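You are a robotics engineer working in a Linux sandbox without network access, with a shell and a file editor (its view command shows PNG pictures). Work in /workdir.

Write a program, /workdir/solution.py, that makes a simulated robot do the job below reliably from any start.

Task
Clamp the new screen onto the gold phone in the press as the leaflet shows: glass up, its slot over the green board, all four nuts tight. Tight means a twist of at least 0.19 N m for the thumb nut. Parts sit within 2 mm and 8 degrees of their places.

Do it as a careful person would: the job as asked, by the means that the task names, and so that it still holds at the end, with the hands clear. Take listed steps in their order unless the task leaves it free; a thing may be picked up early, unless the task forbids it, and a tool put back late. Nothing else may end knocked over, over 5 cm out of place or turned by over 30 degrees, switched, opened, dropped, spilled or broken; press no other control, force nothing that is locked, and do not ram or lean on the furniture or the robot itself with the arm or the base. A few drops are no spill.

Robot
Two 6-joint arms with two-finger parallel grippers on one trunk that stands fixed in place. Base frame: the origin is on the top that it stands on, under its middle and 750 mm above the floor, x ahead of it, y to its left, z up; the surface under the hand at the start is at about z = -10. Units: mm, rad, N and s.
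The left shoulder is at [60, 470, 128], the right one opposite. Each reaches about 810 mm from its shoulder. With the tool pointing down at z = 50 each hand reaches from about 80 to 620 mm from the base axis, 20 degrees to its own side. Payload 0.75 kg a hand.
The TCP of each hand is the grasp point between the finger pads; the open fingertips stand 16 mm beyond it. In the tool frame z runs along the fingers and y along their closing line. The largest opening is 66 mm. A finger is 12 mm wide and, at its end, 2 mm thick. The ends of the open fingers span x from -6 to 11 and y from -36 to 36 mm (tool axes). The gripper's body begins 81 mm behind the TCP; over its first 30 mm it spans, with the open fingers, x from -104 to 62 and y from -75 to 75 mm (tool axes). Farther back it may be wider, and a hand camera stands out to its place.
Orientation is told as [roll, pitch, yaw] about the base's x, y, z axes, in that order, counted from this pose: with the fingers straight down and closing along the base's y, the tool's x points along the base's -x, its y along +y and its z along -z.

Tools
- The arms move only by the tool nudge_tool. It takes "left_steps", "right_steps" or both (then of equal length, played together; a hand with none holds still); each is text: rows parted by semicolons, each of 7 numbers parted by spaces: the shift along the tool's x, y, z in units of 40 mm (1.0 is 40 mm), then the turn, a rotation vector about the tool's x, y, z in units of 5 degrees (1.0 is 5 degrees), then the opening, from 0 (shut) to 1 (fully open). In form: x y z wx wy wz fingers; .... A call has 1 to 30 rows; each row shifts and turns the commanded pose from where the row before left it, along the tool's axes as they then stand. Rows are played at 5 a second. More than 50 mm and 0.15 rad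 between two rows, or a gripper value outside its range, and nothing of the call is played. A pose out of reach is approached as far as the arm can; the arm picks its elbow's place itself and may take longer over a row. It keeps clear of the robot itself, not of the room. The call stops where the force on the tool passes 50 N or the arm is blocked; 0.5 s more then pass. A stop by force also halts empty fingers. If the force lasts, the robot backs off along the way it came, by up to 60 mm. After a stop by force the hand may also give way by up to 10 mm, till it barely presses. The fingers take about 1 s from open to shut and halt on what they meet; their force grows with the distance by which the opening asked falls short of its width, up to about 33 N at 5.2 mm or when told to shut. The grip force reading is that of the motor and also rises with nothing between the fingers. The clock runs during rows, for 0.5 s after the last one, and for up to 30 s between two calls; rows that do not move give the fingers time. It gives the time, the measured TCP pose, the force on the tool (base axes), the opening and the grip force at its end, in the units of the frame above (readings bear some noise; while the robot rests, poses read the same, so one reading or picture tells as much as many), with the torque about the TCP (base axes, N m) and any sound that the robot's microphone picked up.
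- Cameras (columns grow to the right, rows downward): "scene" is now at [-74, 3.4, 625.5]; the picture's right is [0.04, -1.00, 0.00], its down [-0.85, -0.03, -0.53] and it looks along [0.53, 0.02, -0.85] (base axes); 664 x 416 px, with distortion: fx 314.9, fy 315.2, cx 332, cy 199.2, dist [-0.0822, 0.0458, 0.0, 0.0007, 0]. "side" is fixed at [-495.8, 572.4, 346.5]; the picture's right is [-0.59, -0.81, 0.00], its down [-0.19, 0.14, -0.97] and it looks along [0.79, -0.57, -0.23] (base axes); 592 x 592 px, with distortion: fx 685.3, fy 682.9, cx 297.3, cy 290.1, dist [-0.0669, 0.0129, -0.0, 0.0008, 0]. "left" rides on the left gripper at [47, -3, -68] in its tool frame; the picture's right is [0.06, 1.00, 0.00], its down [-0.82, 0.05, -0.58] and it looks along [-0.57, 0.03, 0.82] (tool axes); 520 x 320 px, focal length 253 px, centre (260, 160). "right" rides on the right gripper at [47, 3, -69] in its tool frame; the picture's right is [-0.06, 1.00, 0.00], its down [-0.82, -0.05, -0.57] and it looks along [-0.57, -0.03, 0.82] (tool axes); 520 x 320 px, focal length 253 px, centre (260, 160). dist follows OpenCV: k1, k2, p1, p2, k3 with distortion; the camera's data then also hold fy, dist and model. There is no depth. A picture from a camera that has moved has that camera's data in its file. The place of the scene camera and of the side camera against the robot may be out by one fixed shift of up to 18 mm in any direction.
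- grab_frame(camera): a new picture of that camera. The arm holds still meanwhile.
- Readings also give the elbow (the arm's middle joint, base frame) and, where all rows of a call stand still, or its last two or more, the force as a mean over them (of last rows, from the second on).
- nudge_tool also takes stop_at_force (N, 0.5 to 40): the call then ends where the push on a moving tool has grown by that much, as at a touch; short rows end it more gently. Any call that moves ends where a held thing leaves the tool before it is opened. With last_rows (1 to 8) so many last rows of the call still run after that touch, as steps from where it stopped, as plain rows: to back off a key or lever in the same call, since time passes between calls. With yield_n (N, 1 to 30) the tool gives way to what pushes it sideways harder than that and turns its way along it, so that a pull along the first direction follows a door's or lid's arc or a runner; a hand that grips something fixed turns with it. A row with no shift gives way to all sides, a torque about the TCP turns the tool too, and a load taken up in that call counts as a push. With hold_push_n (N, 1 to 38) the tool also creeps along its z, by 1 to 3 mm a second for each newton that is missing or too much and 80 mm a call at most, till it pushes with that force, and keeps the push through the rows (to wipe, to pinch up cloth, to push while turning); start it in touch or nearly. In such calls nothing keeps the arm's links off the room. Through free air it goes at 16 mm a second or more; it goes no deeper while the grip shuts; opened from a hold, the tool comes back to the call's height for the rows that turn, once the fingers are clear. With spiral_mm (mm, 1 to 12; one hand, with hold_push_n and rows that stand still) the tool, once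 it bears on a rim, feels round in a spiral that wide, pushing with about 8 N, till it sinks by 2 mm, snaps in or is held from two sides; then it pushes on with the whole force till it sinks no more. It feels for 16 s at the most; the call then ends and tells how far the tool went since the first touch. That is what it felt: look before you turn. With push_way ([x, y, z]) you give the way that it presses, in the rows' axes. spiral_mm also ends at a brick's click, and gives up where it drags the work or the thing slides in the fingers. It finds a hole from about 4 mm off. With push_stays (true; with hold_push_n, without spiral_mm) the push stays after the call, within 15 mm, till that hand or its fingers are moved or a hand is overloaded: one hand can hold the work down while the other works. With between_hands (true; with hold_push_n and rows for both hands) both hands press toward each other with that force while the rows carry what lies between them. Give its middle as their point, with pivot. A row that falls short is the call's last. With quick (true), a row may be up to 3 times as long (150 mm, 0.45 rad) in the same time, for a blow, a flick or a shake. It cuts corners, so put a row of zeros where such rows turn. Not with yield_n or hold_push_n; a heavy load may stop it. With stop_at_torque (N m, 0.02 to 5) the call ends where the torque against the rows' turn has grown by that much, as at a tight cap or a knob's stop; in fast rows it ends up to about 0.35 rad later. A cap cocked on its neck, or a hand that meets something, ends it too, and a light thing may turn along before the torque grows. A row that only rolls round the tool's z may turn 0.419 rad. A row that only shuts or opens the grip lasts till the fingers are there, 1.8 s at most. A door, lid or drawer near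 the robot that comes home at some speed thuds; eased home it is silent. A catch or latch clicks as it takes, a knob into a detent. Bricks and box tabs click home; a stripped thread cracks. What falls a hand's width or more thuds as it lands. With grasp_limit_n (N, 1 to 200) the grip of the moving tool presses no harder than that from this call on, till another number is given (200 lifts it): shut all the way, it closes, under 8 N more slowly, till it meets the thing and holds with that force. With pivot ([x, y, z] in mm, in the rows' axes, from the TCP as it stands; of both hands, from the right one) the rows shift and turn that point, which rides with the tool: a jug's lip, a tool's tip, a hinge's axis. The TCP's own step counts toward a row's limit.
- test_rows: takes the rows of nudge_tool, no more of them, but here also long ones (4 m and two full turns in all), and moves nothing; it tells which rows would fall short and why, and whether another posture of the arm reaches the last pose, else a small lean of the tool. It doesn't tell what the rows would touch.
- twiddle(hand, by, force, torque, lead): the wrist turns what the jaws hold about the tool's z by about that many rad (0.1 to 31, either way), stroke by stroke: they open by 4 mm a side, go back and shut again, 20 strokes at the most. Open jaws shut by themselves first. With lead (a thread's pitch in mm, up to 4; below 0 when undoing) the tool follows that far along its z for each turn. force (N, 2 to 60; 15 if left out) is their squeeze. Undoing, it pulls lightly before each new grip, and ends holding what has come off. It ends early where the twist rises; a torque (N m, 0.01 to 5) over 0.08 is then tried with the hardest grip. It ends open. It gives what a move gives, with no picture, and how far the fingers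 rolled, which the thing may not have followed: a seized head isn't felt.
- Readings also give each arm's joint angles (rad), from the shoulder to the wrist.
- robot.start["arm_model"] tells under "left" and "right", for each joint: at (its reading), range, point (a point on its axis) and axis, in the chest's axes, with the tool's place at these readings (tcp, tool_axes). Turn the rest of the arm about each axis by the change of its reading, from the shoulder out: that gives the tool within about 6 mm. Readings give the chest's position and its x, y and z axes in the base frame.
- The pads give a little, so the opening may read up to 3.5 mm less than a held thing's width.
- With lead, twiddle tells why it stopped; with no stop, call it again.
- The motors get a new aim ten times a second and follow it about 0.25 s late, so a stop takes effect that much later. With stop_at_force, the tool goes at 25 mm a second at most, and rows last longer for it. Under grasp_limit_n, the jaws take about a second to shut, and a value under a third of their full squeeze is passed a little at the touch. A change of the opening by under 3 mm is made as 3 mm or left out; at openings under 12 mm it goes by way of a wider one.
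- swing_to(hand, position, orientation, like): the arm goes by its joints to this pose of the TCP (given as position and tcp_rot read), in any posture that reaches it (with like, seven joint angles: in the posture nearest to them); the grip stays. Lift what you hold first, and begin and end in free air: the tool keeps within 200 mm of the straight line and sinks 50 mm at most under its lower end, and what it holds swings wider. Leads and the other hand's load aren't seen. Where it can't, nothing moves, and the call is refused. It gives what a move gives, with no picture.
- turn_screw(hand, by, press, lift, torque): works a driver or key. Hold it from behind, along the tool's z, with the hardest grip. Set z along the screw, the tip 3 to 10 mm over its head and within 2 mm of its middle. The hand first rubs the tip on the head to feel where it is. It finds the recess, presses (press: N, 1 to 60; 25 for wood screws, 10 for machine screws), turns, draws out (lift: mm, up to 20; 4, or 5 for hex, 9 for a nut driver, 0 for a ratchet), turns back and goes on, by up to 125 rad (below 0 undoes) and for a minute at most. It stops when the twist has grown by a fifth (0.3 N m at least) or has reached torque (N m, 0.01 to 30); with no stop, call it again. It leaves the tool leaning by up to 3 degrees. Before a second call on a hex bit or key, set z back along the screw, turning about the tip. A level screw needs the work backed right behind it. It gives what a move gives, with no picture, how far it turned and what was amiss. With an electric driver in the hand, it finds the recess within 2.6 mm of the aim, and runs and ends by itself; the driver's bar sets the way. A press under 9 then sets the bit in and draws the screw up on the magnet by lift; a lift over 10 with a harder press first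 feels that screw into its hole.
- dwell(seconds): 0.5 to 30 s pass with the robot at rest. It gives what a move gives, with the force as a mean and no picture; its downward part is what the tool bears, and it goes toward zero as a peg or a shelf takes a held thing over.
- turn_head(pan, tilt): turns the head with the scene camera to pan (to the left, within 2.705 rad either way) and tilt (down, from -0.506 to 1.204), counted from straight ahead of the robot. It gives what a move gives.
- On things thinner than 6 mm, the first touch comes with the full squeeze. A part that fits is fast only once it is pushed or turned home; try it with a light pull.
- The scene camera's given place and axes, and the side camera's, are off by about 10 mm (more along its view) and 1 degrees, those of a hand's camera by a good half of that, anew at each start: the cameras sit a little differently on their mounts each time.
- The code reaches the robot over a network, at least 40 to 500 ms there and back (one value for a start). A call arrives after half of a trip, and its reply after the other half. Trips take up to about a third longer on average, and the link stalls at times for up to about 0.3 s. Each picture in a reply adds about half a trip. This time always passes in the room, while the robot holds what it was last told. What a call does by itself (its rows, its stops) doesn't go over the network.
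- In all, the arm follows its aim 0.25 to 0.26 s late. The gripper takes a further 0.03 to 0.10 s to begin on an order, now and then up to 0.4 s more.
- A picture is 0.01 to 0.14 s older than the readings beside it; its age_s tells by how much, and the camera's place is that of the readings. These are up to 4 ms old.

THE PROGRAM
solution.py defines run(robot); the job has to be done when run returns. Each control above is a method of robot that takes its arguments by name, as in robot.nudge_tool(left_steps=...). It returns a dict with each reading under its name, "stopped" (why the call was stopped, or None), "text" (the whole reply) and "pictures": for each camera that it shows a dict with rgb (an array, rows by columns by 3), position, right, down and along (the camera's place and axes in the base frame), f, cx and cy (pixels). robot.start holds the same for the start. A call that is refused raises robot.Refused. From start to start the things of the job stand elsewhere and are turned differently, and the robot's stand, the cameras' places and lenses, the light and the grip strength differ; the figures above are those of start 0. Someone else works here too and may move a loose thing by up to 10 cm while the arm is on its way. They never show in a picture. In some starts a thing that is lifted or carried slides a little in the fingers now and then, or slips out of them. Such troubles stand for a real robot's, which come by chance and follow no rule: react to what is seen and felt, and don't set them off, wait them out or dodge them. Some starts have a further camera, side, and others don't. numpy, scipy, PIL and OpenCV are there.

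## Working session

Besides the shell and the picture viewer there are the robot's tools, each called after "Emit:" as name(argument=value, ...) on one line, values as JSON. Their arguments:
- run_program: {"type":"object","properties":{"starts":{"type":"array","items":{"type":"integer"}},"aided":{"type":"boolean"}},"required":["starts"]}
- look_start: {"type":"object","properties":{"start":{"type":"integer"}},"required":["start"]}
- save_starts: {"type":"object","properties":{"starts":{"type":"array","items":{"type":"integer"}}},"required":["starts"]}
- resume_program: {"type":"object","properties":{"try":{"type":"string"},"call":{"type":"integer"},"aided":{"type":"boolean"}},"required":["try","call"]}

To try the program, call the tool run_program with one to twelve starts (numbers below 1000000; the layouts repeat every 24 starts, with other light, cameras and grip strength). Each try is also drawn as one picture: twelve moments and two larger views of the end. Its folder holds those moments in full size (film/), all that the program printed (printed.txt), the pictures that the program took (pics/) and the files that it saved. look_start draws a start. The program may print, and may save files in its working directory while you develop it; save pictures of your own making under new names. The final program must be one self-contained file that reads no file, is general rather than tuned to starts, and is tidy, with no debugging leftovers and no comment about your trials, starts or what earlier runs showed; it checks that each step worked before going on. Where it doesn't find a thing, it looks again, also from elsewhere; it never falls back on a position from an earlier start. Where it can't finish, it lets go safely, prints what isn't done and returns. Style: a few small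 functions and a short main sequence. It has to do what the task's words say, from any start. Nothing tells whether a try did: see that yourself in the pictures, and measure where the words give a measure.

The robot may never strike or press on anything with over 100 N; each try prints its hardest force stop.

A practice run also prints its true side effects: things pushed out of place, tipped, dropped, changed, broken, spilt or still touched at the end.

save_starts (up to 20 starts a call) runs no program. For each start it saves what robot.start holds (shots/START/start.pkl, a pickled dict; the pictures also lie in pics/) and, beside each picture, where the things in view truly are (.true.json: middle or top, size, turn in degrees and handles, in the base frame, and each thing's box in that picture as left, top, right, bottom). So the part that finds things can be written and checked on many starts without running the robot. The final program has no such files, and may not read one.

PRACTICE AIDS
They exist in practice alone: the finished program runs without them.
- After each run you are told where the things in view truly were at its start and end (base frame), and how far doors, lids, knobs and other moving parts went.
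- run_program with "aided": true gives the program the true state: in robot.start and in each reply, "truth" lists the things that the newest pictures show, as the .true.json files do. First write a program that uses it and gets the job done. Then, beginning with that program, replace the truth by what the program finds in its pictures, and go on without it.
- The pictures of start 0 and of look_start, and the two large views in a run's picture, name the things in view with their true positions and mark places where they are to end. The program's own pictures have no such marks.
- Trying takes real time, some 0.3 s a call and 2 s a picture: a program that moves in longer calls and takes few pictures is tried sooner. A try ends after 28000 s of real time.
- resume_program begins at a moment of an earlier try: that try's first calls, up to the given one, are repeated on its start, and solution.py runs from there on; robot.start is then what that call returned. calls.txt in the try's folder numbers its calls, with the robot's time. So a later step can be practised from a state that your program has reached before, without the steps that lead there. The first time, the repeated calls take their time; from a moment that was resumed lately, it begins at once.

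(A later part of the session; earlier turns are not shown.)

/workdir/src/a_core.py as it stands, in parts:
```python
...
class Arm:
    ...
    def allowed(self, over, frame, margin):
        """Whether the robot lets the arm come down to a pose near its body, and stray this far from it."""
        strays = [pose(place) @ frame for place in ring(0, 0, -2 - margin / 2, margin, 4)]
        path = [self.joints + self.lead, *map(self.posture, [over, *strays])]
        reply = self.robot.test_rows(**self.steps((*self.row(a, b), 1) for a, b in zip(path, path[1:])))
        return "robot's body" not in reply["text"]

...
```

View /workdir/v/a.png

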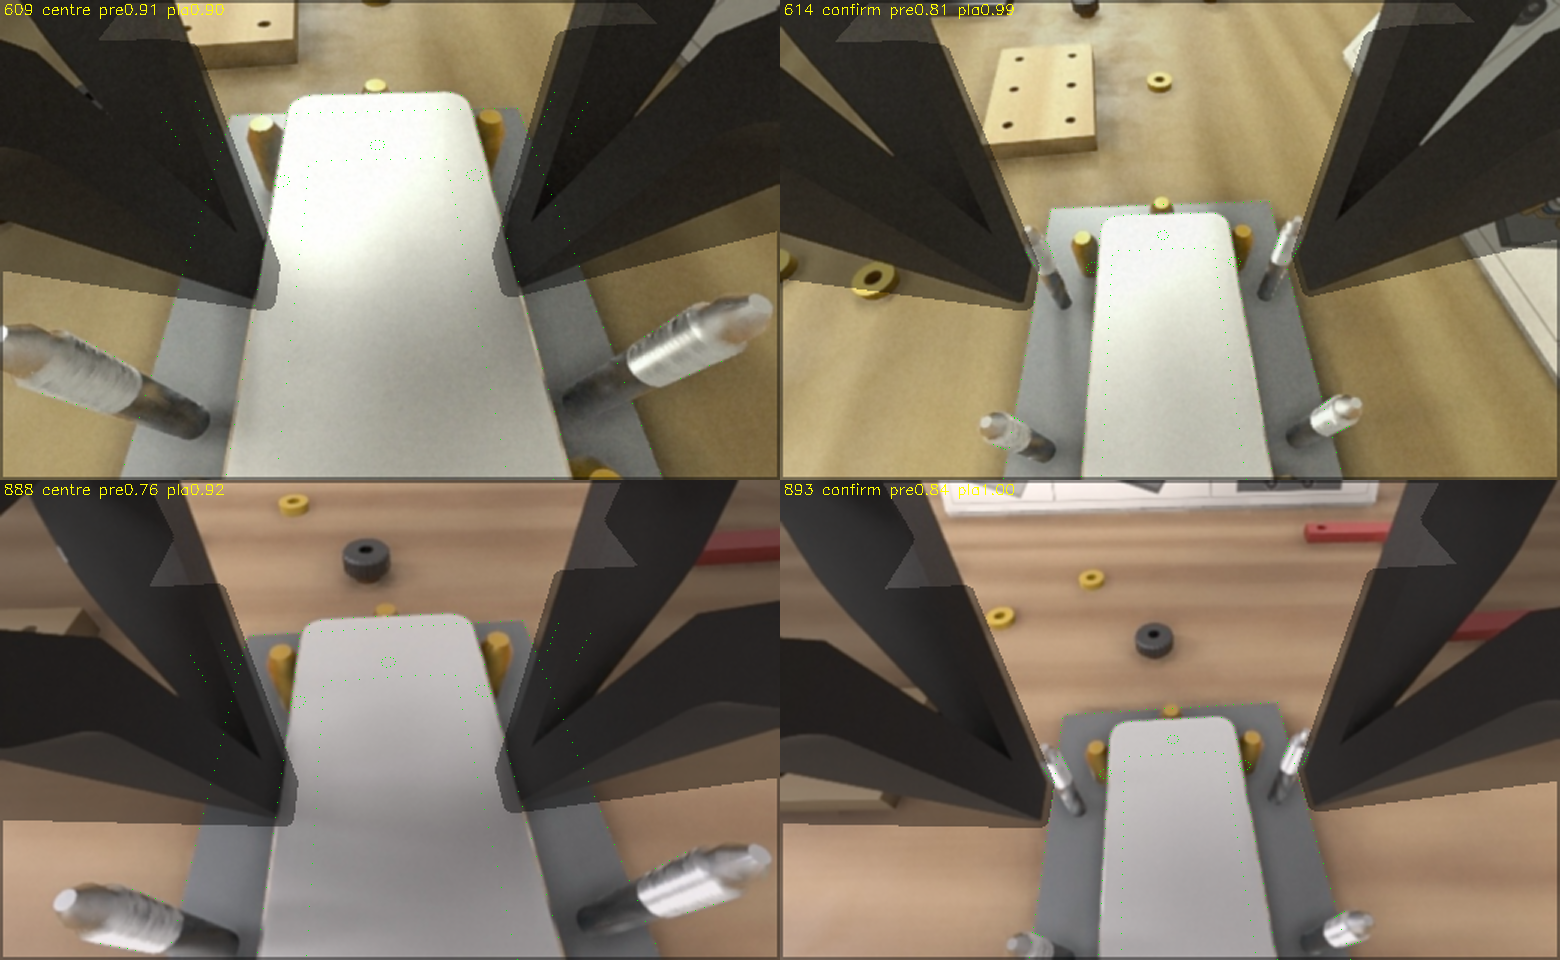

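```bash
cd /workdir && cp -r src src_051 && ./dev "stop=99"
```

```text
1857 solution.py
```

Emit:
run_program(starts=[49,50,51,55,63,67,69,71,110,96])

```text
start 49: the program ran to its end; ended at 1320 s after 2194 calls; force stops 0; side effects: none; picture: runs/051_start49/film.png
truly, at the start (base frame, mm): press base middle [211.0, -217.0, 37.0], turned 5.0 degrees; brass peg middle [361.0, 48.0, 25.0], turned 147.0 degrees; brass peg middle [370.0, -60.0, 19.0], turned -156.0 degrees; brass peg middle [335.0, -33.0, 19.0], turned -43.0 degrees; brass peg middle [406.0, -243.0, 19.0], turned 1.0 degrees; brass peg middle [349.0, -206.0, 19.0], turned -97.0 degrees; brass peg middle [297.0, 102.0, 19.0], turned 158.0 degrees; gold phone middle [317.0, -345.0, 4.0], turned -14.0 degrees; new screen middle [339.0, -448.0, 12.0], turned 0.0 degrees; blue rubber pad middle [177.0, -592.0, 3.0], turned 63.0 degrees; pressure plate middle [518.0, -446.0, 5.0], turned 12.0 degrees; red clamp bar middle [462.0, -122.0, 5.0], turned -149.0 degrees; red clamp bar middle [468.0, -323.0, 5.0], turned 32.0 degrees; yellow washer middle [461.0, 6.0, 3.0], turned -158.0 degrees; yellow washer middle [144.0, 42.0, 3.0], turned -31.0 degrees; yellow washer middle [368.0, 46.0, 3.0], turned -106.0 degrees
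truly, at the end (base frame, mm): press base middle [211.0, -218.0, 37.0], turned 6.0 degrees; brass peg middle [163.0, -261.0, 23.0], turned 81.0 degrees; brass peg middle [260.0, -175.0, 23.0], turned -70.0 degrees; brass peg middle [196.0, -160.0, 21.0], turned 154.0 degrees; brass peg middle [283.0, -211.0, 23.0], turned 16.0 degrees; brass peg middle [139.0, -225.0, 23.0], turned -69.0 degrees; brass peg middle [267.0, -250.0, 23.0], turned -97.0 degrees; gold phone middle [211.0, -218.0, 22.0], turned 6.0 degrees; new screen middle [212.0, -218.0, 27.0], turned 6.0 degrees; blue rubber pad middle [177.0, -592.0, 3.0], turned 63.0 degrees; pressure plate middle [518.0, -446.0, 5.0], turned 12.0 degrees; red clamp bar middle [462.0, -122.0, 5.0], turned -149.0 degrees; red clamp bar middle [468.0, -323.0, 5.0], turned 32.0 degrees; yellow washer middle [461.0, 6.0, 3.0], turned -158.0 degrees; yellow washer middle [144.0, 42.0, 3.0], turned -31.0 degrees; yellow washer middle [368.0, 46.0, 3.0], turned -106.0 degrees
  STOCK 335 8 -> 7
   350 toppled peg [ 197. -161.] q0.81 right (0.45, 0) cost 17.9 RELAY [ 178.9 -105. ]
585 a pose is out of the left arm's reach.
856 a pose is out of the left arm's reach.
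1082 a pose is out of the left arm's reach.
1301 a pose is out of the left arm's reach.
1526 a pose is out of the left arm's reach.
1747 a pose is out of the left arm's reach.
1968 a pose is out of the left arm's reach.
2191 a pose is out of the left arm's reach.
Stopping, since a step failed again and again.
Not done: a peg is not in its place; a pad is not in its place; a plate is not in its place; a bar is not in its place; a washer is not in its place; a nut is not in its place; the nuts are not all tight.
end: fitted 7 call 2194 t 1473 cpu 309 pe1.3 ph1.3 sc1.7

start 50: the program ran to its end; ended at 3752 s after 3631 calls; force stops 0; side effects: none; picture: runs/051_start50/film.png
truly, at the start (base frame, mm): press base middle [179.0, 31.0, 33.0], turned -174.0 degrees; brass peg middle [473.0, 37.0, 16.0], turned -177.0 degrees; brass peg middle [62.0, 61.0, 16.0], turned -87.0 degrees; brass peg middle [171.0, 261.0, 16.0], turned 62.0 degrees; brass peg middle [289.0, 133.0, 16.0], turned -94.0 degrees; brass peg middle [458.0, 306.0, 16.0], turned -29.0 degrees; brass peg middle [230.0, 308.0, 16.0], turned -116.0 degrees; gold phone middle [179.0, -127.0, 3.0], turned -179.0 degrees; new screen middle [236.0, -243.0, 11.0], turned 3.0 degrees; blue rubber pad middle [203.0, -380.0, 2.0], turned -55.0 degrees; pressure plate middle [497.0, -313.0, 4.0], turned -105.0 degrees; red clamp bar middle [349.0, -154.0, 4.0], turned -172.0 degrees; red clamp bar middle [468.0, -119.0, 4.0], turned -176.0 degrees; yellow washer middle [72.0, 326.0, 2.0], turned -62.0 degrees; yellow washer middle [317.0, 349.0, 2.0], turned 48.0 degrees; yellow washer middle [344.0, 164.0, 2.0], turned 92.0 degrees
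truly, at the end (base frame, mm): press base middle [181.0, 27.0, 33.0], turned -176.0 degrees; brass peg middle [132.0, 57.0, 20.0], turned 155.0 degrees; brass peg middle [245.0, 32.0, 20.0], turned -113.0 degrees; brass peg middle [230.0, -3.0, 20.0], turned -78.0 degrees; brass peg middle [118.0, 22.0, 20.0], turned 55.0 degrees; brass peg middle [148.0, -12.0, 18.0], turned 132.0 degrees; brass peg middle [152.0, 9.0, 21.0], turned -74.0 degrees; gold phone middle [179.0, -127.0, 3.0], turned -179.0 degrees; new screen middle [236.0, -243.0, 11.0], turned 3.0 degrees; blue rubber pad middle [203.0, -380.0, 2.0], turned -55.0 degrees; pressure plate middle [497.0, -313.0, 4.0], turned -105.0 degrees; red clamp bar middle [349.0, -154.0, 4.0], turned -172.0 degrees; red clamp bar middle [468.0, -119.0, 4.0], turned -176.0 degrees; yellow washer middle [72.0, 326.0, 2.0], turned -62.0 degrees; yellow washer middle [317.0, 349.0, 2.0], turned 48.0 degrees; yellow washer middle [344.0, 164.0, 2.0], turned 92.0 degrees
01 the peg does not lie on its seat.
  STOCK 305 4 -> 0
379 the peg is not in the hand.
451 the fingers do not get round the peg.
490 the peg is not in the hand.
   601 toppled peg [305.  -0.] q0.67 right (0.6, 0) cost 7.8 RELAY [165. 140.]
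   667 toppled peg [233. -46.] q0.60 right (-0.15, 0) cost 5.8 RELAY [146.4 140. ]
715 the fingers do not get round the peg.
779 the peg has turned in the fingers.
   873 toppled peg [404.  41.] q0.76 right (0.6, 0) cost 8.1 RELAY [235. 140.]
   1035 toppled peg [171. 149.] q0.79 left (0, 0) cost 3.0 RELAY [291.9  13.1]
   1616 toppled peg [171. 149.] q0.71 left (0, 0) cost 2.4 RELAY [251.4 140. ]
1618 the peg cannot be brought to the press.
   1678 toppled peg [171. 148.] q0.72 right (0.72, 0) cost 10.9 RELAY [235. 140.]
   1733 toppled peg [108.   3.] q0.81 left (-0.15, 0) cost 12.1 RELAY [146.4 140. ]
   1834 toppled peg [164. 147.] q0.84 left (0.6, 0) cost 10.7 RELAY [235. 140.]
   1900 toppled peg [334.  21.] q0.80 left (0, 0) cost 2.1 RELAY [146.4 140. ]
   1961 toppled peg [164. 139.] q0.85 left (0.6, 0) cost 8.6 RELAY [235. 140.]
   2022 toppled peg [ 277. -156.] q0.73 right (0.72, 0) cost 6.1 RELAY [165. 140.]
2045 the peg cannot be brought to the press.
   2135 toppled peg [390. -51.] q0.81 right (0, 0) cost 8.6 RELAY [146.4 140. ]
   2163 toppled peg [166. 147.] q0.72 left (0.6, 0) cost 7.7 RELAY [235. 140.]
2173 the fingers do not get round the peg.
   2181 toppled peg [165. 147.] q0.84 left (0.6, 0) cost 11.9 RELAY [235. 140.]
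   2198 toppled peg [165. 146.] q0.73 left (0.6, 0) cost 11.9 RELAY [235. 140.]
2207 the fingers do not get round the peg.
   2217 toppled peg [164. 146.] q0.83 left (0, 0) cost 4.0 RELAY [291.9  13.1]
   2240 toppled peg [306.  -1.] q0.74 right (0.6, 0) cost 8.1 RELAY [165. 140.]
2389 no grasp takes a peg to its place.
2559 no grasp takes a peg to its place.
2753 no grasp takes a peg to its place.
2872 no grasp takes a peg to its place.
3032 no grasp takes a peg to its place.
3155 no grasp takes a peg to its place.
3310 no grasp takes a peg to its place.
3471 no grasp takes a peg to its place.
3628 no grasp takes a peg to its place.
Stopping, since a step failed again and again.
Not done: a peg is not in its place; a phone is not in its place; a screen is not in its place; a pad is not in its place; a plate is not in its place; a bar is not in its place; a washer is not in its place; a nut is not in its place; the nuts are not all tight.
end: fitted 4 call 3631 t 3696 cpu 1148 pe1.8

start 51: the program ran to its end; ended at 1974 s after 1409 calls; force stops 0; side effects: none; picture: runs/051_start51/film.png
truly, at the start (base frame, mm): press base middle [229.0, 64.0, 30.0], turned 1.0 degrees; brass peg middle [393.0, 203.0, 12.0], turned 178.0 degrees; brass peg middle [238.0, 329.0, 12.0], turned 163.0 degrees; brass peg middle [342.0, 203.0, 12.0], turned -86.0 degrees; brass peg middle [408.0, 243.0, 12.0], turned 33.0 degrees; brass peg middle [449.0, 234.0, 12.0], turned 170.0 degrees; brass peg middle [396.0, -215.0, 12.0], turned -163.0 degrees; gold phone middle [128.0, -81.0, -1.0], turned 50.0 degrees; new screen middle [268.0, -210.0, 7.0], turned 25.0 degrees; blue rubber pad middle [161.0, -328.0, -2.0], turned -170.0 degrees; pressure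 plate middle [448.0, -315.0, 0.0], turned 41.0 degrees; red clamp bar middle [304.0, -66.0, 0.0], turned -92.0 degrees; red clamp bar middle [452.0, -101.0, 0.0], turned -3.0 degrees; yellow washer middle [408.0, 342.0, -2.0], turned 131.0 degrees; yellow washer middle [229.0, 373.0, -2.0], turned -78.0 degrees; yellow washer middle [306.0, 290.0, -2.0], turned 50.0 degrees
truly, at the end (base frame, mm): press base middle [233.0, 74.0, 30.0], turned -4.0 degrees; brass peg middle [183.0, 42.0, 16.0], turned -169.0 degrees; brass peg middle [279.0, 36.0, 16.0], turned 41.0 degrees; brass peg middle [187.0, 112.0, 16.0], turned -48.0 degrees; brass peg middle [167.0, 78.0, 16.0], turned -19.0 degrees; brass peg middle [299.0, 70.0, 16.0], turned 146.0 degrees; brass peg middle [284.0, 106.0, 16.0], turned -137.0 degrees; gold phone middle [233.0, 74.0, 15.0], turned 176.0 degrees; new screen middle [232.0, 73.0, 20.0], turned 177.0 degrees; blue rubber pad middle [233.0, 74.0, 24.0], turned 177.0 degrees; pressure plate middle [232.0, 74.0, 32.0], turned -4.0 degrees; red clamp bar middle [263.0, 72.0, 42.0], turned -3.0 degrees; red clamp bar middle [203.0, 76.0, 42.0], turned -3.0 degrees; yellow washer middle [200.0, 29.0, 49.0], turned 60.0 degrees; yellow washer middle [206.0, 123.0, 49.0], turned -139.0 degrees; yellow washer middle [260.0, 25.0, 49.0], turned 72.0 degrees
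and does not bear on the press.
   !! note 1218 1 (row 1: the arm would meet the robot's body; short by 0.0 mm and 0.0 rad)
   !! note 1296  (row 7: the arm would meet the robot's body; short by 4.0 mm and 0.07 rad)
   !! note 1297 1 (row 1: the arm would meet the robot's body; short by 3.0 mm and 0.0 rad)
   !! note 1298 row 2: the arm would meet the robot's body; short by 19.0 mm and 0.017 rad)
   !! note 1299 1 (row 1: the arm would meet the robot's body; short by 0.0 mm and 0.0 rad)
1299 the hand does not bear on the press.
   !! note 1300 2 (row 2: the arm would meet the robot's body; short by 0.0 mm and 0.0 rad)
1300 a pose is out of the right arm's reach.
   !! note 1314 1 (row 1: the arm would meet the robot's body; short by 0.0 mm and 0.0 rad)
1314 the hand does not bear on the press.
   !! note 1315 1 (row 1: the arm would meet the robot's body; short by 0.0 mm and 0.0 rad)
   !! note 1328 3 (row 3: the arm would meet the robot's body; short by 3.0 mm and 0.0 rad)
   !! note 1329 1 (row 1: the arm would meet the robot's body; short by 0.0 mm and 0.0 rad)
1329 the hand does not bear on the press.
   !! note 1330 2 (row 2: the arm would meet the robot's body; short by 0.0 mm and 0.0 rad)
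   !! note 1345 1 (row 1: the arm would meet the robot's body; short by 0.0 mm and 0.0 rad)
   !! stopped 1346  row 3 (right hand): the arm was blocked (hand on something outside); the comman
1346 the left arm was stopped: stopped in row 3 (right hand): the arm was blocked (hand on something outside); the commanded pose is now the measured one.
   !! stopped 1347  row 1 (right hand): the arm was blocked (hand on something outside); the comman
   !! note 1365 1 (row 1: the arm would meet the robot's body; short by 0.0 mm and 0.0 rad)
1365 the hand does not bear on the press.
   !! note 1383 3 (row 3: the arm would meet the robot's body; short by 0.0 mm and 0.0 rad)
   !! stopped 1384  row 1 (right hand): the arm was blocked (hand on something outside); the comman
1384 the left arm was stopped: stopped in row 1 (right hand): the arm was blocked (hand on something outside); the commanded pose is now the measured one.
   !! note 1405 1 (row 1: the arm would meet the robot's body; short by 0.0 mm and 0.0 rad)
1405 the hand does not bear on the press.
Stopping, since a step failed again and again.
   !! note 1406 1 (row 1: the arm would meet the robot's body; short by 0.0 mm and 0.0 rad)
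Not done: the nuts are not all tight.
end: fitted 20 call 1409 t 2332 cpu 113 pa1.4

start 55: the program ran to its end; ended at 3441 s after 5422 calls; force stops 0; side effects: press peg0 on the floor; picture: runs/051_start55/film.png
truly, at the start (base frame, mm): press base middle [275.0, -86.0, 37.0], turned -98.0 degrees; brass peg middle [132.0, -196.0, 18.0], turned 50.0 degrees; brass peg middle [169.0, 45.0, 18.0], turned 120.0 degrees; brass peg middle [357.0, 94.0, 18.0], turned -45.0 degrees; brass peg middle [400.0, 111.0, 18.0], turned 163.0 degrees; brass peg middle [142.0, 114.0, 18.0], turned 112.0 degrees; brass peg middle [354.0, -223.0, 18.0], turned 138.0 degrees; gold phone middle [40.0, -139.0, 4.0], turned -83.0 degrees; new screen middle [206.0, -330.0, 12.0], turned 6.0 degrees; blue rubber pad middle [248.0, -496.0, 3.0], turned 109.0 degrees; pressure plate middle [516.0, -495.0, 5.0], turned -145.0 degrees; red clamp bar middle [381.0, -95.0, 5.0], turned -6.0 degrees; red clamp bar middle [408.0, -281.0, 5.0], turned -1.0 degrees; yellow washer middle [219.0, -232.0, 3.0], turned 89.0 degrees; yellow washer middle [92.0, 190.0, 3.0], turned 60.0 degrees; yellow washer middle [289.0, 221.0, 3.0], turned -103.0 degrees
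truly, at the end (base frame, mm): press base middle [276.0, -86.0, 37.0], turned -98.0 degrees; brass peg middle [-396.0, -349.0, -734.0], turned 3.0 degrees; brass peg middle [389.0, -316.0, 6.0], turned -1.0 degrees; brass peg middle [181.0, -13.0, 6.0], turned -28.0 degrees; brass peg middle [319.0, -40.0, 22.0], turned 158.0 degrees; brass peg middle [266.0, -156.0, 22.0], turned 13.0 degrees; brass peg middle [285.0, -15.0, 22.0], turned -112.0 degrees; gold phone middle [275.0, -86.0, 21.0], turned -99.0 degrees; new screen middle [206.0, -330.0, 12.0], turned 6.0 degrees; blue rubber pad middle [248.0, -496.0, 3.0], turned 109.0 degrees; pressure plate middle [516.0, -495.0, 5.0], turned -145.0 degrees; red clamp bar middle [381.0, -95.0, 5.0], turned -6.0 degrees; red clamp bar middle [408.0, -281.0, 5.0], turned -1.0 degrees; yellow washer middle [220.0, -242.0, 3.0], turned 115.0 degrees; yellow washer middle [92.0, 190.0, 3.0], turned 60.0 degrees; yellow washer middle [289.0, 221.0, 3.0], turned -103.0 degrees
   !! note 348 heard: thud
  STOCK 356 7 -> 3
   406 toppled peg [ 183. -164.] q0.59 right (0.72, 0) cost 7.0 RELAY [165. -70.]
   511 toppled peg [176. -59.] q0.64 right (-0.15, 0) cost 3.6 RELAY [ 165.  -160.7]
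   582 toppled peg [ 159. -140.] q0.77 right (0.45, 0) cost 10.5 RELAY [165. -70.]
1277 no grasp takes a peg to its place.
1800 the peg is not in the hand.
2383 no grasp takes a peg to its place.
   2427 toppled peg [237. 349.] q0.41 left (0.6, 0) cost 7.8 RELAY [165. -70.]
   2534 toppled peg [239. 349.] q0.39 left (-0.15, 0) cost 10.4 RELAY [ 165.  -125.7]
2540 the peg is not under the hand.
3121 no grasp takes a peg to its place.
   3223 toppled peg [247. -71.] q0.34 right (-0.15, 0) cost 13.4 RELAY [ 165.  -125.7]
4339 no grasp takes a peg to its place.
  STOCK 4344 4 -> 5
4887 no grasp takes a peg to its place.
5419 the peg is not under the hand.
Stopping, since a step failed again and again.
Not done: a peg is not in its place; a screen is not in its place; a pad is not in its place; a plate is not in its place; a bar is not in its place; a washer is not in its place; a nut is not in its place; the nuts are not all tight.
end: fitted 5 call 5422 t 3213 cpu 826

start 63: the program ran to its end; ended at 3822 s after 2727 calls; force stops 0; side effects: none; picture: runs/051_start63/film.png
truly, at the start (base frame, mm): press base middle [191.0, -33.0, 38.0], turned 171.0 degrees; brass peg middle [412.0, -32.0, 19.0], turned 143.0 degrees; brass peg middle [394.0, 26.0, 19.0], turned 124.0 degrees; brass peg middle [70.0, 134.0, 19.0], turned 118.0 degrees; brass peg middle [424.0, 174.0, 19.0], turned -14.0 degrees; brass peg middle [321.0, -140.0, 19.0], turned 93.0 degrees; brass peg middle [361.0, 371.0, 19.0], turned 68.0 degrees; gold phone middle [540.0, -408.0, 4.0], turned 51.0 degrees; new screen middle [218.0, -295.0, 12.0], turned -26.0 degrees; blue rubber pad middle [415.0, -408.0, 3.0], turned 85.0 degrees; pressure plate middle [65.0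, -267.0, 5.0], turned -73.0 degrees; red clamp bar middle [411.0, -137.0, 5.0], turned 6.0 degrees; red clamp bar middle [541.0, -241.0, 5.0], turned -88.0 degrees; yellow washer middle [154.0, 261.0, 3.0], turned -40.0 degrees; yellow washer middle [294.0, 260.0, 3.0], turned -97.0 degrees; yellow washer middle [428.0, 111.0, 3.0], turned 100.0 degrees
truly, at the end (base frame, mm): press base middle [191.0, -32.0, 38.0], turned 171.0 degrees; brass peg middle [238.0, -79.0, 23.0], turned -14.0 degrees; brass peg middle [119.0, -21.0, 23.0], turned -133.0 degrees; brass peg middle [79.0, -33.0, 6.0], turned -29.0 degrees; brass peg middle [145.0, 14.0, 23.0], turned 34.0 degrees; brass peg middle [264.0, -43.0, 23.0], turned 125.0 degrees; brass peg middle [245.0, 4.0, 28.0], turned -153.0 degrees; gold phone middle [191.0, -35.0, 22.0], turned -6.0 degrees; new screen middle [218.0, -295.0, 12.0], turned -26.0 degrees; blue rubber pad middle [415.0, -408.0, 3.0], turned 85.0 degrees; pressure plate middle [65.0, -267.0, 5.0], turned -73.0 degrees; red clamp bar middle [411.0, -137.0, 5.0], turned 6.0 degrees; red clamp bar middle [541.0, -241.0, 5.0], turned -88.0 degrees; yellow washer middle [154.0, 261.0, 3.0], turned -40.0 degrees; yellow washer middle [294.0, 260.0, 3.0], turned -97.0 degrees; yellow washer middle [428.0, 111.0, 3.0], turned 100.0 degrees
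370 the phone does not lie on its seat.
  STOCK 437 7 -> 4
   513 toppled peg [130. -18.] q0.62 left (0, 0) cost 5.6 RELAY [213.5  70. ]
   584 toppled peg [234.  74.] q0.77 left (0.6, 0) cost 6.6 RELAY [ 200. -140.]
677 the peg lies too far off in the hand.
822 the peg does not go in.
   878 toppled peg [259. 404.] q0.27 left (0.72, 0) cost 8.7 RELAY [ 200. -140.]
   882 toppled peg [243.  55.] q0.82 right (-0.15, 0) cost 6.5 RELAY [ 178.5 -140. ]
   947 toppled peg [ 199. -141.] q0.74 right (0.6, 0) cost 9.3 RELAY [235.  70.]
1272 no grasp takes a peg to its place.
   1329 toppled peg [183. -58.] q0.30 left (-0.3, 0) cost 11.8 RELAY [213.5  70. ]
1336 the peg is not under the hand.
   1392 toppled peg [255. 405.] q0.28 left (-0.3, 0) cost 6.7 RELAY [213.5  70. ]
1399 the peg is not under the hand.
   1457 toppled peg [276. 404.] q0.19 left (0, 0) cost 5.4 RELAY [213.5  70. ]
   1518 toppled peg [195.  -6.] q0.32 left (-0.15, 0) cost 12.9 RELAY [213.5  70. ]
1745 no grasp takes a peg to its place.
   1806 toppled peg [199.  -7.] q0.32 left (-0.15, 0) cost 13.3 RELAY [213.5  70. ]
   1863 toppled peg [218.  -5.] q0.40 left (0, 0) cost 15.4 RELAY [213.5  70. ]
   1906 toppled peg [292. 405.] q0.26 left (0.72, 0) cost 9.2 RELAY [235.  70.]
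   1961 toppled peg [276. 404.] q0.21 left (0, 0) cost 7.7 RELAY [213.5  70. ]
   2015 toppled peg [273. 403.] q0.21 left (0, 0) cost 5.6 RELAY [213.5  70. ]
2018 the peg cannot be brought to the press.
2243 no grasp takes a peg to its place.
   2298 toppled peg [270. 404.] q0.17 left (0, 0) cost 7.8 RELAY [213.5  70. ]
2485 no grasp takes a peg to its place.
   2529 toppled peg [259. 404.] q0.21 left (0.72, 0) cost 8.8 RELAY [235.  70.]
   2588 toppled peg [196.  -7.] q0.24 left (-0.15, 0) cost 12.0 RELAY [213.5  70. ]
   2653 toppled peg [213.  -9.] q0.31 left (0, 0) cost 13.3 RELAY [213.5  70. ]
   2718 toppled peg [214.  -3.] q0.25 left (-0.3, 0) cost 16.2 RELAY [213.5  70. ]
2724 the peg is not under the hand.
Stopping, since a step failed again and again.
Not done: a peg is not in its place; a screen is not in its place; a pad is not in its place; a plate is not in its place; a bar is not in its place; a washer is not in its place; a nut is not in its place; the nuts are not all tight.
end: fitted 5 call 2727 t 3386 cpu 887

start 67: the program ran to its end; ended at 7316 s after 5112 calls; force stops 0; side effects: none; picture: runs/051_start67/film.png
truly, at the start (base frame, mm): press base middle [247.0, 2.0, 24.0], turned -94.0 degrees; brass peg middle [423.0, 56.0, 8.0], turned 52.0 degrees; brass peg middle [425.0, 178.0, 8.0], turned 13.0 degrees; brass peg middle [331.0, 181.0, 8.0], turned 154.0 degrees; brass peg middle [376.0, 178.0, 8.0], turned -152.0 degrees; brass peg middle [145.0, 179.0, 8.0], turned 105.0 degrees; brass peg middle [374.0, 375.0, 8.0], turned 34.0 degrees; gold phone middle [45.0, -121.0, -5.0], turned -6.0 degrees; new screen middle [360.0, -276.0, 3.0], turned 22.0 degrees; blue rubber pad middle [554.0, -306.0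, -6.0], turned 51.0 degrees; pressure plate middle [407.0, -454.0, -4.0], turned -68.0 degrees; red clamp bar middle [450.0, -49.0, -4.0], turned -175.0 degrees; red clamp bar middle [87.0, -331.0, -4.0], turned 69.0 degrees; yellow washer middle [132.0, 29.0, -6.0], turned -29.0 degrees; yellow washer middle [391.0, -30.0, -6.0], turned 137.0 degrees; yellow washer middle [423.0, 261.0, -6.0], turned -166.0 degrees
truly, at the end (base frame, mm): press base middle [246.0, 8.0, 24.0], turned -92.0 degrees; brass peg middle [244.0, -57.0, 12.0], turned 42.0 degrees; brass peg middle [278.0, -40.0, 12.0], turned 98.0 degrees; brass peg middle [282.0, 53.0, 12.0], turned 133.0 degrees; brass peg middle [249.0, 73.0, 12.0], turned -167.0 degrees; brass peg middle [211.0, -37.0, 12.0], turned -48.0 degrees; brass peg middle [215.0, 56.0, 12.0], turned -81.0 degrees; gold phone middle [246.0, 7.0, 10.0], turned -92.0 degrees; new screen middle [247.0, 10.0, 15.0], turned -93.0 degrees; blue rubber pad middle [247.0, 10.0, 19.0], turned -93.0 degrees; pressure plate middle [247.0, 7.0, 26.0], turned 87.0 degrees; red clamp bar middle [245.0, -21.0, 35.0], turned 87.0 degrees; red clamp bar middle [247.0, 36.0, 35.0], turned -93.0 degrees; yellow washer middle [289.0, -23.0, 43.0], turned -71.0 degrees; yellow washer middle [200.0, -19.0, 42.0], turned 86.0 degrees; yellow washer middle [293.0, 34.0, 43.0], turned -153.0 degrees
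121 the peg has turned in the fingers.
   426 toppled peg [333.   7.] q0.71 left (0.6, 0) cost 9.8 RELAY [340. -70.]
874 a pose is out of the left arm's reach.
1190 a pose is out of the left arm's reach.
   1533 phone [  44. -122.] q0.81 right (0.3, 0) cost 3.7 RELAY [ 375. -140.]
   1855 bar [  89. -333.] q0.85 right (0.72, 35) cost 16.8 RELAY [340. -70.]
4962 a nut does not get tight.
4983 a nut does not get tight.
5002 a nut does not get tight.
5023 a nut does not get tight.
5044 a nut does not get tight.
5065 a nut does not get tight.
5085 a nut does not get tight.
5106 a nut does not get tight.
Stopping, since a step failed again and again.
Not done: the nuts are not all tight.
end: fitted 20 call 5112 t 17858 cpu 373 pa1.6 pl2.3 ba2.2 nu1.4 nu1.4 T14:48 T15:18 T15:31 T18:28 T19:36 T16:22 T22:34 T18:31 T21:17 T24:30 T21:43 T23:15 T25:34 T25:40 T27:36 T28:40 T27:21 T26:24 T30:34 T29:33 T30:39 T31:17 T32:17 T31:38 T40:22 T33:36 T34:13 T33:31 T36:12 T35:22

start 69: the program ran to its end; ended at 2662 s after 1553 calls; force stops 0; side effects: none; picture: runs/051_start69/film.png
truly, at the start (base frame, mm): press base middle [258.0, -29.0, 36.0], turned -89.0 degrees; brass peg middle [359.0, -57.0, 18.0], turned 70.0 degrees; brass peg middle [296.0, 351.0, 18.0], turned -15.0 degrees; brass peg middle [417.0, 113.0, 18.0], turned 178.0 degrees; brass peg middle [382.0, -92.0, 18.0], turned -17.0 degrees; brass peg middle [88.0, 146.0, 18.0], turned 111.0 degrees; brass peg middle [172.0, 203.0, 18.0], turned -145.0 degrees; gold phone middle [232.0, -204.0, 4.0], turned -5.0 degrees; new screen middle [278.0, -325.0, 12.0], turned -3.0 degrees; blue rubber pad middle [308.0, -440.0, 3.0], turned -158.0 degrees; pressure plate middle [514.0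, -306.0, 5.0], turned 1.0 degrees; red clamp bar middle [390.0, -204.0, 5.0], turned 153.0 degrees; red clamp bar middle [120.0, -226.0, 5.0], turned -169.0 degrees; yellow washer middle [62.0, 195.0, 3.0], turned -79.0 degrees; yellow washer middle [378.0, 39.0, 3.0], turned -117.0 degrees; yellow washer middle [381.0, 100.0, 3.0], turned 149.0 degrees
truly, at the end (base frame, mm): press base middle [257.0, -28.0, 36.0], turned -89.0 degrees; brass peg middle [295.0, -78.0, 22.0], turned 76.0 degrees; brass peg middle [220.0, 23.0, 22.0], turned -104.0 degrees; brass peg middle [293.0, 24.0, 22.0], turned 167.0 degrees; brass peg middle [259.0, -98.0, 22.0], turned -1.0 degrees; brass peg middle [256.0, 42.0, 22.0], turned 137.0 degrees; brass peg middle [221.0, -80.0, 22.0], turned -9.0 degrees; gold phone middle [257.0, -28.0, 21.0], turned 91.0 degrees; new screen middle [258.0, -27.0, 26.0], turned 91.0 degrees; blue rubber pad middle [258.0, -27.0, 30.0], turned -89.0 degrees; pressure plate middle [258.0, -29.0, 38.0], turned -89.0 degrees; red clamp bar middle [257.0, 4.0, 48.0], turned 91.0 degrees; red clamp bar middle [257.0, -59.0, 48.0], turned 91.0 degrees; yellow washer middle [208.0, 3.0, 57.0], turned 19.0 degrees; yellow washer middle [307.0, -59.0, 57.0], turned -173.0 degrees; yellow washer middle [306.0, 5.0, 57.0], turned -164.0 degrees
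   401 plate [ 514. -307.] q0.96 right (0.45, -35) cost 14.0 RELAY [ 165. -140.]
740 the nut is not under the hand.
The screen is clamped and all four nuts are tight.
end: fitted 20 call 1553 t 5791 cpu 114 ph1.4 pa2.2 pl1.3 T8:56 T8:45 T7:64 T8:42 T8:52 T8:51 T8:50

start 71: the program ran to its end; ended at 2732 s after 1463 calls; force stops 0; side effects: none; picture: runs/051_start71/film.png
truly, at the start (base frame, mm): press base middle [341.0, -26.0, 30.0], turned 81.0 degrees; brass peg middle [120.0, -33.0, 12.0], turned -163.0 degrees; brass peg middle [444.0, -103.0, 12.0], turned -70.0 degrees; brass peg middle [425.0, 239.0, 12.0], turned 179.0 degrees; brass peg middle [482.0, 181.0, 12.0], turned 87.0 degrees; brass peg middle [161.0, -55.0, 12.0], turned 34.0 degrees; brass peg middle [256.0, 330.0, 12.0], turned 45.0 degrees; gold phone middle [157.0, -175.0, -3.0], turned 169.0 degrees; new screen middle [201.0, -278.0, 5.0], turned -8.0 degrees; blue rubber pad middle [237.0, -444.0, -4.0], turned 137.0 degrees; pressure plate middle [421.0, -341.0, -2.0], turned -173.0 degrees; red clamp bar middle [112.0, 66.0, -2.0], turned -23.0 degrees; red clamp bar middle [368.0, -225.0, -2.0], turned -99.0 degrees; yellow washer middle [189.0, 188.0, -4.0], turned -1.0 degrees; yellow washer middle [94.0, 171.0, -4.0], turned 172.0 degrees; yellow washer middle [337.0, 115.0, -4.0], turned -76.0 degrees
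truly, at the end (base frame, mm): press base middle [341.0, -26.0, 30.0], turned 82.0 degrees; brass peg middle [371.0, -83.0, 16.0], turned -126.0 degrees; brass peg middle [297.0, -72.0, 16.0], turned -3.0 degrees; brass peg middle [352.0, 45.0, 16.0], turned 160.0 degrees; brass peg middle [386.0, 20.0, 16.0], turned 85.0 degrees; brass peg middle [331.0, -97.0, 16.0], turned -6.0 degrees; brass peg middle [312.0, 31.0, 16.0], turned -55.0 degrees; gold phone middle [341.0, -26.0, 14.0], turned -99.0 degrees; new screen middle [341.0, -25.0, 20.0], turned -98.0 degrees; blue rubber pad middle [341.0, -26.0, 24.0], turned -98.0 degrees; pressure plate middle [342.0, -27.0, 32.0], turned -98.0 degrees; red clamp bar middle [346.0, 6.0, 43.0], turned 81.0 degrees; red clamp bar middle [337.0, -58.0, 43.0], turned -98.0 degrees; yellow washer middle [385.0, -65.0, 51.0], turned -77.0 degrees; yellow washer middle [296.0, 13.0, 51.0], turned -114.0 degrees; yellow washer middle [395.0, -1.0, 51.0], turned -55.0 degrees
The screen is clamped and all four nuts are tight.
end: fitted 20 call 1463 t 4386 cpu 107 pa1.5 pl1.3 ba1.3 ba2.3 wa1.3 wa1.8 wa1.2 nu1.4 T4:43 T4:65 T4:37 T4:66 T4:47 T4:59 T5:56

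start 110: the program ran to its end; ended at 3690 s after 1926 calls; force stops 0; side effects: none; picture: runs/051_start110/film.png
truly, at the start (base frame, mm): press base middle [280.0, -117.0, 33.0], turned -79.0 degrees; brass peg middle [365.0, 169.0, 16.0], turned -159.0 degrees; brass peg middle [203.0, 231.0, 16.0], turned 48.0 degrees; brass peg middle [271.0, 27.0, 4.0], turned 134.0 degrees; brass peg middle [270.0, 242.0, 16.0], turned 108.0 degrees; brass peg middle [430.0, 171.0, 16.0], turned -155.0 degrees; brass peg middle [408.0, -69.0, 16.0], turned -165.0 degrees; gold phone middle [290.0, -273.0, 3.0], turned 17.0 degrees; new screen middle [298.0, -374.0, 12.0], turned 7.0 degrees; blue rubber pad middle [238.0, -487.0, 2.0], turned 100.0 degrees; pressure plate middle [449.0, -396.0, 4.0], turned 80.0 degrees; red clamp bar middle [392.0, -251.0, 4.0], turned -178.0 degrees; red clamp bar middle [434.0, -181.0, 4.0], turned 9.0 degrees; yellow washer middle [247.0, 10.0, 2.0], turned 72.0 degrees; yellow washer middle [162.0, -104.0, 2.0], turned 69.0 degrees; yellow washer middle [155.0, -44.0, 2.0], turned 143.0 degrees
truly, at the end (base frame, mm): press base middle [270.0, -128.0, 33.0], turned -89.0 degrees; brass peg middle [268.0, -63.0, 20.0], turned 172.0 degrees; brass peg middle [303.0, -79.0, 20.0], turned 53.0 degrees; brass peg middle [305.0, -175.0, 20.0], turned -88.0 degrees; brass peg middle [234.0, -81.0, 20.0], turned 23.0 degrees; brass peg middle [236.0, -177.0, 20.0], turned 75.0 degrees; brass peg middle [271.0, -194.0, 20.0], turned -164.0 degrees; gold phone middle [270.0, -127.0, 18.0], turned 91.0 degrees; new screen middle [270.0, -128.0, 23.0], turned 91.0 degrees; blue rubber pad middle [269.0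, -127.0, 27.0], turned -88.0 degrees; pressure plate middle [270.0, -129.0, 35.0], turned 92.0 degrees; red clamp bar middle [271.0, -158.0, 44.0], turned 92.0 degrees; red clamp bar middle [268.0, -99.0, 44.0], turned -89.0 degrees; yellow washer middle [225.0, -159.0, 52.0], turned -21.0 degrees; yellow washer middle [314.0, -98.0, 52.0], turned 39.0 degrees; yellow washer middle [316.0, -156.0, 52.0], turned 69.0 degrees
   247 toppled peg [272.  26.] q0.64 right (-0.45, 0) cost 11.9 RELAY [ 375.  -124.1]
259 the fingers do not get round the peg.
   264 toppled peg [270.  26.] q0.66 left (-0.72, 0) cost 14.8 RELAY [375.  -85.9]
274 the fingers do not get round the peg.
   281 toppled peg [270.  26.] q0.58 left (-0.72, 0) cost 15.4 RELAY [375.  -85.9]
   354 toppled peg [ 371. -108.] q0.70 right (-0.3, 0) cost 6.3 RELAY [ 145.9 -175. ]
   385 toppled peg [ 372. -109.] q0.69 right (-0.3, 0) cost 5.4 RELAY [ 178.5 -188.5]
   459 toppled peg [ 157. -184.] q0.72 right (0.6, 0) cost 8.0 RELAY [ 375. -105.]
484 the peg cannot be brought to the press.
  STOCK 780 9 -> 8
954 no grasp takes a peg to its place.
  STOCK 959 8 -> 9
   !! note 1667 2 (row 2: the arm would meet the robot's body; short by 0.0 mm and 0.0 rad)
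   !! stopped 1668  row 1 (left hand): the arm was blocked (hand on something outside); the command
1668 the right arm was stopped: stopped in row 1 (left hand): the arm was blocked (hand on something outside); the commanded pose is now the measured one.
   !! stopped 1669  row 1 (left hand): the arm was blocked (hand on something outside); the command
1825 a pose is out of the left arm's reach.
1838 a pose is out of the left arm's reach.
1851 a pose is out of the left arm's reach.
1865 a pose is out of the left arm's reach.
1879 a pose is out of the left arm's reach.
1892 a pose is out of the left arm's reach.
1906 a pose is out of the left arm's reach.
1920 a pose is out of the left arm's reach.
Stopping, since a step failed again and again.
Not done: the nuts are not all tight.
end: fitted 20 call 1926 t 5976 cpu 289 pl1.7 ba1.5 nu1.3

start 96: the program ran to its end; ended at 3094 s after 3110 calls; force stops 0; side effects: none; picture: runs/051_start96/film.png
truly, at the start (base frame, mm): press base middle [305.0, 21.0, 25.0], turned -90.0 degrees; brass peg middle [257.0, 131.0, 8.0], turned 27.0 degrees; brass peg middle [337.0, 261.0, -4.0], turned -63.0 degrees; brass peg middle [314.0, 326.0, 8.0], turned 31.0 degrees; brass peg middle [50.0, 199.0, 8.0], turned -168.0 degrees; brass peg middle [516.0, 330.0, 8.0], turned -102.0 degrees; brass peg middle [292.0, -109.0, 8.0], turned 102.0 degrees; gold phone middle [178.0, -165.0, -6.0], turned 21.0 degrees; new screen middle [290.0, -234.0, 3.0], turned 5.0 degrees; blue rubber pad middle [241.0, -406.0, -7.0], turned -68.0 degrees; pressure plate middle [370.0, -291.0, -5.0], turned 6.0 degrees; red clamp bar middle [511.0, -216.0, -5.0], turned 19.0 degrees; red clamp bar middle [392.0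, -159.0, -5.0], turned 0.0 degrees; yellow washer middle [308.0, 241.0, -7.0], turned -84.0 degrees; yellow washer middle [412.0, 119.0, -7.0], turned -171.0 degrees; yellow washer middle [161.0, 73.0, -7.0], turned -8.0 degrees
truly, at the end (base frame, mm): press base middle [305.0, 21.0, 25.0], turned -90.0 degrees; brass peg middle [339.0, 69.0, 11.0], turned -135.0 degrees; brass peg middle [469.0, -64.0, -4.0], turned 2.0 degrees; brass peg middle [270.0, 69.0, 11.0], turned -10.0 degrees; brass peg middle [305.0, 87.0, 11.0], turned -135.0 degrees; brass peg middle [271.0, -28.0, 11.0], turned -134.0 degrees; brass peg middle [306.0, -45.0, 11.0], turned 105.0 degrees; gold phone middle [306.0, 21.0, 10.0], turned 92.0 degrees; new screen middle [306.0, 22.0, 15.0], turned 92.0 degrees; blue rubber pad middle [241.0, -406.0, -7.0], turned -68.0 degrees; pressure plate middle [370.0, -291.0, -5.0], turned 6.0 degrees; red clamp bar middle [511.0, -216.0, -5.0], turned 19.0 degrees; red clamp bar middle [392.0, -159.0, -5.0], turned 0.0 degrees; yellow washer middle [308.0, 241.0, -7.0], turned -84.0 degrees; yellow washer middle [412.0, 119.0, -7.0], turned -171.0 degrees; yellow washer middle [161.0, 73.0, -7.0], turned -8.0 degrees
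   243 toppled peg [342. 265.] q0.69 left (0.6, 0) cost 6.4 RELAY [410.  35.]
  STOCK 404 8 -> 7
716 no grasp takes a peg to its place.
1032 no grasp takes a peg to its place.
1351 no grasp takes a peg to its place.
1666 no grasp takes a peg to its place.
   1707 toppled peg [ 312. -216.] q0.27 right (0.72, 0) cost 9.7 RELAY [410.  35.]
   1747 toppled peg [ 312. -216.] q0.25 right (0.6, 0) cost 9.6 RELAY [410.  35.]
2068 no grasp takes a peg to its place.
2387 no grasp takes a peg to its place.
   2427 toppled peg [ 312. -216.] q0.27 right (0.6, 0) cost 9.5 RELAY [410.  35.]
2741 no grasp takes a peg to its place.
   2792 toppled peg [192. 455.] q0.25 left (0.6, 0) cost 10.0 RELAY [410.  35.]
3107 no grasp takes a peg to its place.
Stopping, since a step failed again and again.
Not done: a peg is not in its place; a pad is not in its place; a plate is not in its place; a bar is not in its place; a washer is not in its place; a nut is not in its place; the nuts are not all tight.
end: fitted 7 call 3110 t 2884 cpu 798 sc1.3
```

```bash
cd /workdir
./tt 051_start55 336 356 | grep -v "refit peg"; echo; ./tt 051_start96 386 404| grep -v "refit peg"; echo; ./tt 051_start49 316 335| grep -v "refit peg"
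```

```text
 336 grip 60.5 18.7
 337 move z26.5 [ 0.1 0.1 0. 0. -0.1 0.2] F [-0.3 0.3 -6.3]
 338 load 0.76 0.76 0.73 [-2.4 -0.3 -2.6] pitch 8.3
 339 move z113.0 [-2.3 -2. -1.6 0.2 0.6 -0.2] F [-5.3 -7.1 -2.2]
 340 load 0.78 0.76 0.76 [-2.4 -0.3 -2.6] pitch 8.2
 340 refit press 0.00 [ 0. 0. 0. 0. 0. -0.] z0.2
 341 move z77.0 [ 1.3 1.3 -0.5 -0. 0.2 -0.2] F [0.1 0.3 3. ]
 342 move z49.5 [ 0.5 -1. -0.4 -0.2 0. -0. ] F [1.9 1.9 1.8]
 343 load 0.76 0.75 0.76 [-2.4 -0.3 -2.6] pitch 8.2
 343 refit press 0.87 [ 0.4 -0.4 -0.4 -0.1 -0.1 0. ] z-0.2
 345 trim [-0.5 0.2] moved [-0.4 0.3]
 346 lower z41.5 [-0.1 1. 1.9 0.3 -0.1 -0. ] F [0.2 0.1 2.4]
 347 lower z30.1 [-0.4 0.8 1.9 0.4 0.2 -0.2] F [-0.2 0.1 1.4]
 !! note 348 heard: thud
 348 lower z18.8 [ 0.6 2.7 4. 0.6 -0.1 -0.3] F [ 0.4 -0.2 5.6]
 349 lower z16.8 [ 0.1 2.5 3.5 0.6 -0.2 -0. ] F [-2.4 -3.9 3. ]
 350 grip 61.2 4.9
 351 grip 65.9 0.0
 352 move z86.0 [-0.7 0.8 1.4 0.3 -0.1 0.1] F [ 1. -0.1 -5.3]
 353 grip 65.9 0.0
 354 refit press 0.88 [-0.1 0.2 0.1 -0. -0. 0.1] z-0.1
 354 refit phone 0.96 [-0.9 0.1 0.9 -0. 0. -1.2] z17.3
 354 CONFIRM phone [-0.1 0.9 0.9]
step 7 screen call 354 t 481
 355 move z199.9 [ 0.8 0.2 0.2 -0.1 -0.1 -0.1] F [-2.9 -6.8 -2.3]
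 356 refit press 0.96 [ 0. -0. 0. -0. -0.1 -0. ] z0.5
 STOCK 356 7 -> 3

 386 move z110.0 [ 3.2 -0.1 -1.5 -0.6 -0.2 -0.3] F [ -7.8 -17.9 -5.3]
 387 load 0.98 [-1.9 -0.1 2.7] pitch -0.3
 387 refit press 0.95 [-0.3 0.1 -0.2 0. -0. -0.1] z-0.2
 388 move z77.0 [-0.3 -0.6 -2.7 -0.3 0.2 0.1] F [ 9.1 19.2 -0.2]
 389 move z40.6 [ 0.8 0.8 0.8 0.2 -0.1 -0. ] F [1.5 1.9 3. ]
 390 load 0.96 [-2.1 -0.1 2.8] pitch -0.4
 390 refit press 0.84 [ 0.6 -0.3 0.1 -0.2 0.2 0.1] z-0.1
 392 trim [-0.5 -1.6] moved [-1.1 -2.3]
 393 lower z32.9 [-0.2 -0.4 2. 0.1 0.1 -0. ] F [2.6 4.2 2.9]
 394 lower z27.7 [-0.1 1. 3.5 0.2 -0.1 -0. ] F [1.6 2. 3. ]
 395 lower z25.7 [ 0.5 0.2 3.1 0.1 -0.2 -0.1] F [0.6 1.1 3.8]
 396 lower z22.5 [-0.8 -0.2 2.3 -0.1 0.1 0.4] F [-2.3 -3.6 1.7]
 397 grip 55.9 4.4
 398 grip 65.7 0.0
 399 move z86.0 [-0.4 0.8 4.3 0.1 -0.2 0.5] F [-1.8 -1.4 -4.7]
 400 grip 65.7 0.0
 401 refit press 0.82 [-0.3 0.1 0. -0. -0. 0. ] z-0.0
 401 refit screen 1.00 [0.3 1.2 0.3 0. 0. 1.5] z23.3
 401 CONFIRM screen [ 1.2 -0.3 0.3]
step 8 pad call 401 t 834
 402 move z190.0 [-4.1 0.7 0.2 1.3 -0.1 -0.2] F [5.8 2.4 3.7]
 403 move z200.0 [ 0.6 -0.1 -5.1 1.1 0. -0.1] F [-6.9 12.9 -5.4]
 404 refit press 0.95 [-0. 0. 0.1 0. -0. 0. ] z0.0
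 STOCK 404 8 -> 7

 316 grip 61.0 9.6
 317 move z33.4 [-0.4 -0.3 -1. -0.1 -0.1 0.1] F [-0.3 1.3 -6.1]
 318 load 0.95 [-3.2 0. 1.9] pitch -0.0
 319 move z110.0 [ 0.4 -3.6 -1.6 -1. -0.4 -0.7] F [-2.6 -6.8 -1.5]
 320 load 0.92 [-3.2 0. 2. ] pitch 0.0
 320 refit press 0.00 [0. 0. 0. 0. 0. 0.] z-0.0
 321 move z77.0 [ 1.8 3.1 1.3 -0.1 -0.2 0.5] F [-0.4 1.4 3.3]
 322 move z45.3 [ 0.7 -1.3 -2.1 0.1 -0. -0.1] F [-0.9 2.4 2.9]
 323 load 0.98 [-3.2 0. 2. ] pitch 0.0
 323 refit press 0.87 [-0.1 -0.3 0.5 0. 0.2 -0.1] z0.4
 325 trim [-1.1 0.5] moved [-1. 1.]
 326 lower z38.1 [ 0.1 -0.1 1.7 0.1 -0.1 -0. ] F [0.2 0.6 3.2]
 327 lower z31.7 [-1. 0.4 1.6 0.3 0.1 0.4] F [-0.1 1.2 2.2]
 328 lower z25.3 [ 0.6 0.6 2.4 -0. -0.1 -0. ] F [ 0.1 -0.4 8.9]
 329 grip 61.5 4.4
 330 grip 66.0 0.0
 331 move z86.0 [-0.5 -0.5 2.2 0. 0.1 0.2] F [-1. -1.6 -4.5]
 332 grip 66.0 0.0
 333 refit press 0.85 [-0.1 -0.1 0. 0.1 -0. 0. ] z0.5
 333 refit screen 1.00 [ 1.7 -0.3 0.1 -0. 0. -0. ] z25.9
 333 CONFIRM screen [ 1.6 -0.4 0.1]
step 8 pad call 333 t 558
 334 move z200.5 [-0. 0.7 -1.5 0.2 -0.2 -0.2] F [-0.9 -0.3 -4.8]
 335 refit press 0.95 [ 0. -0. -0. -0. -0. -0.] z0.2
 STOCK 335 8 -> 7
```

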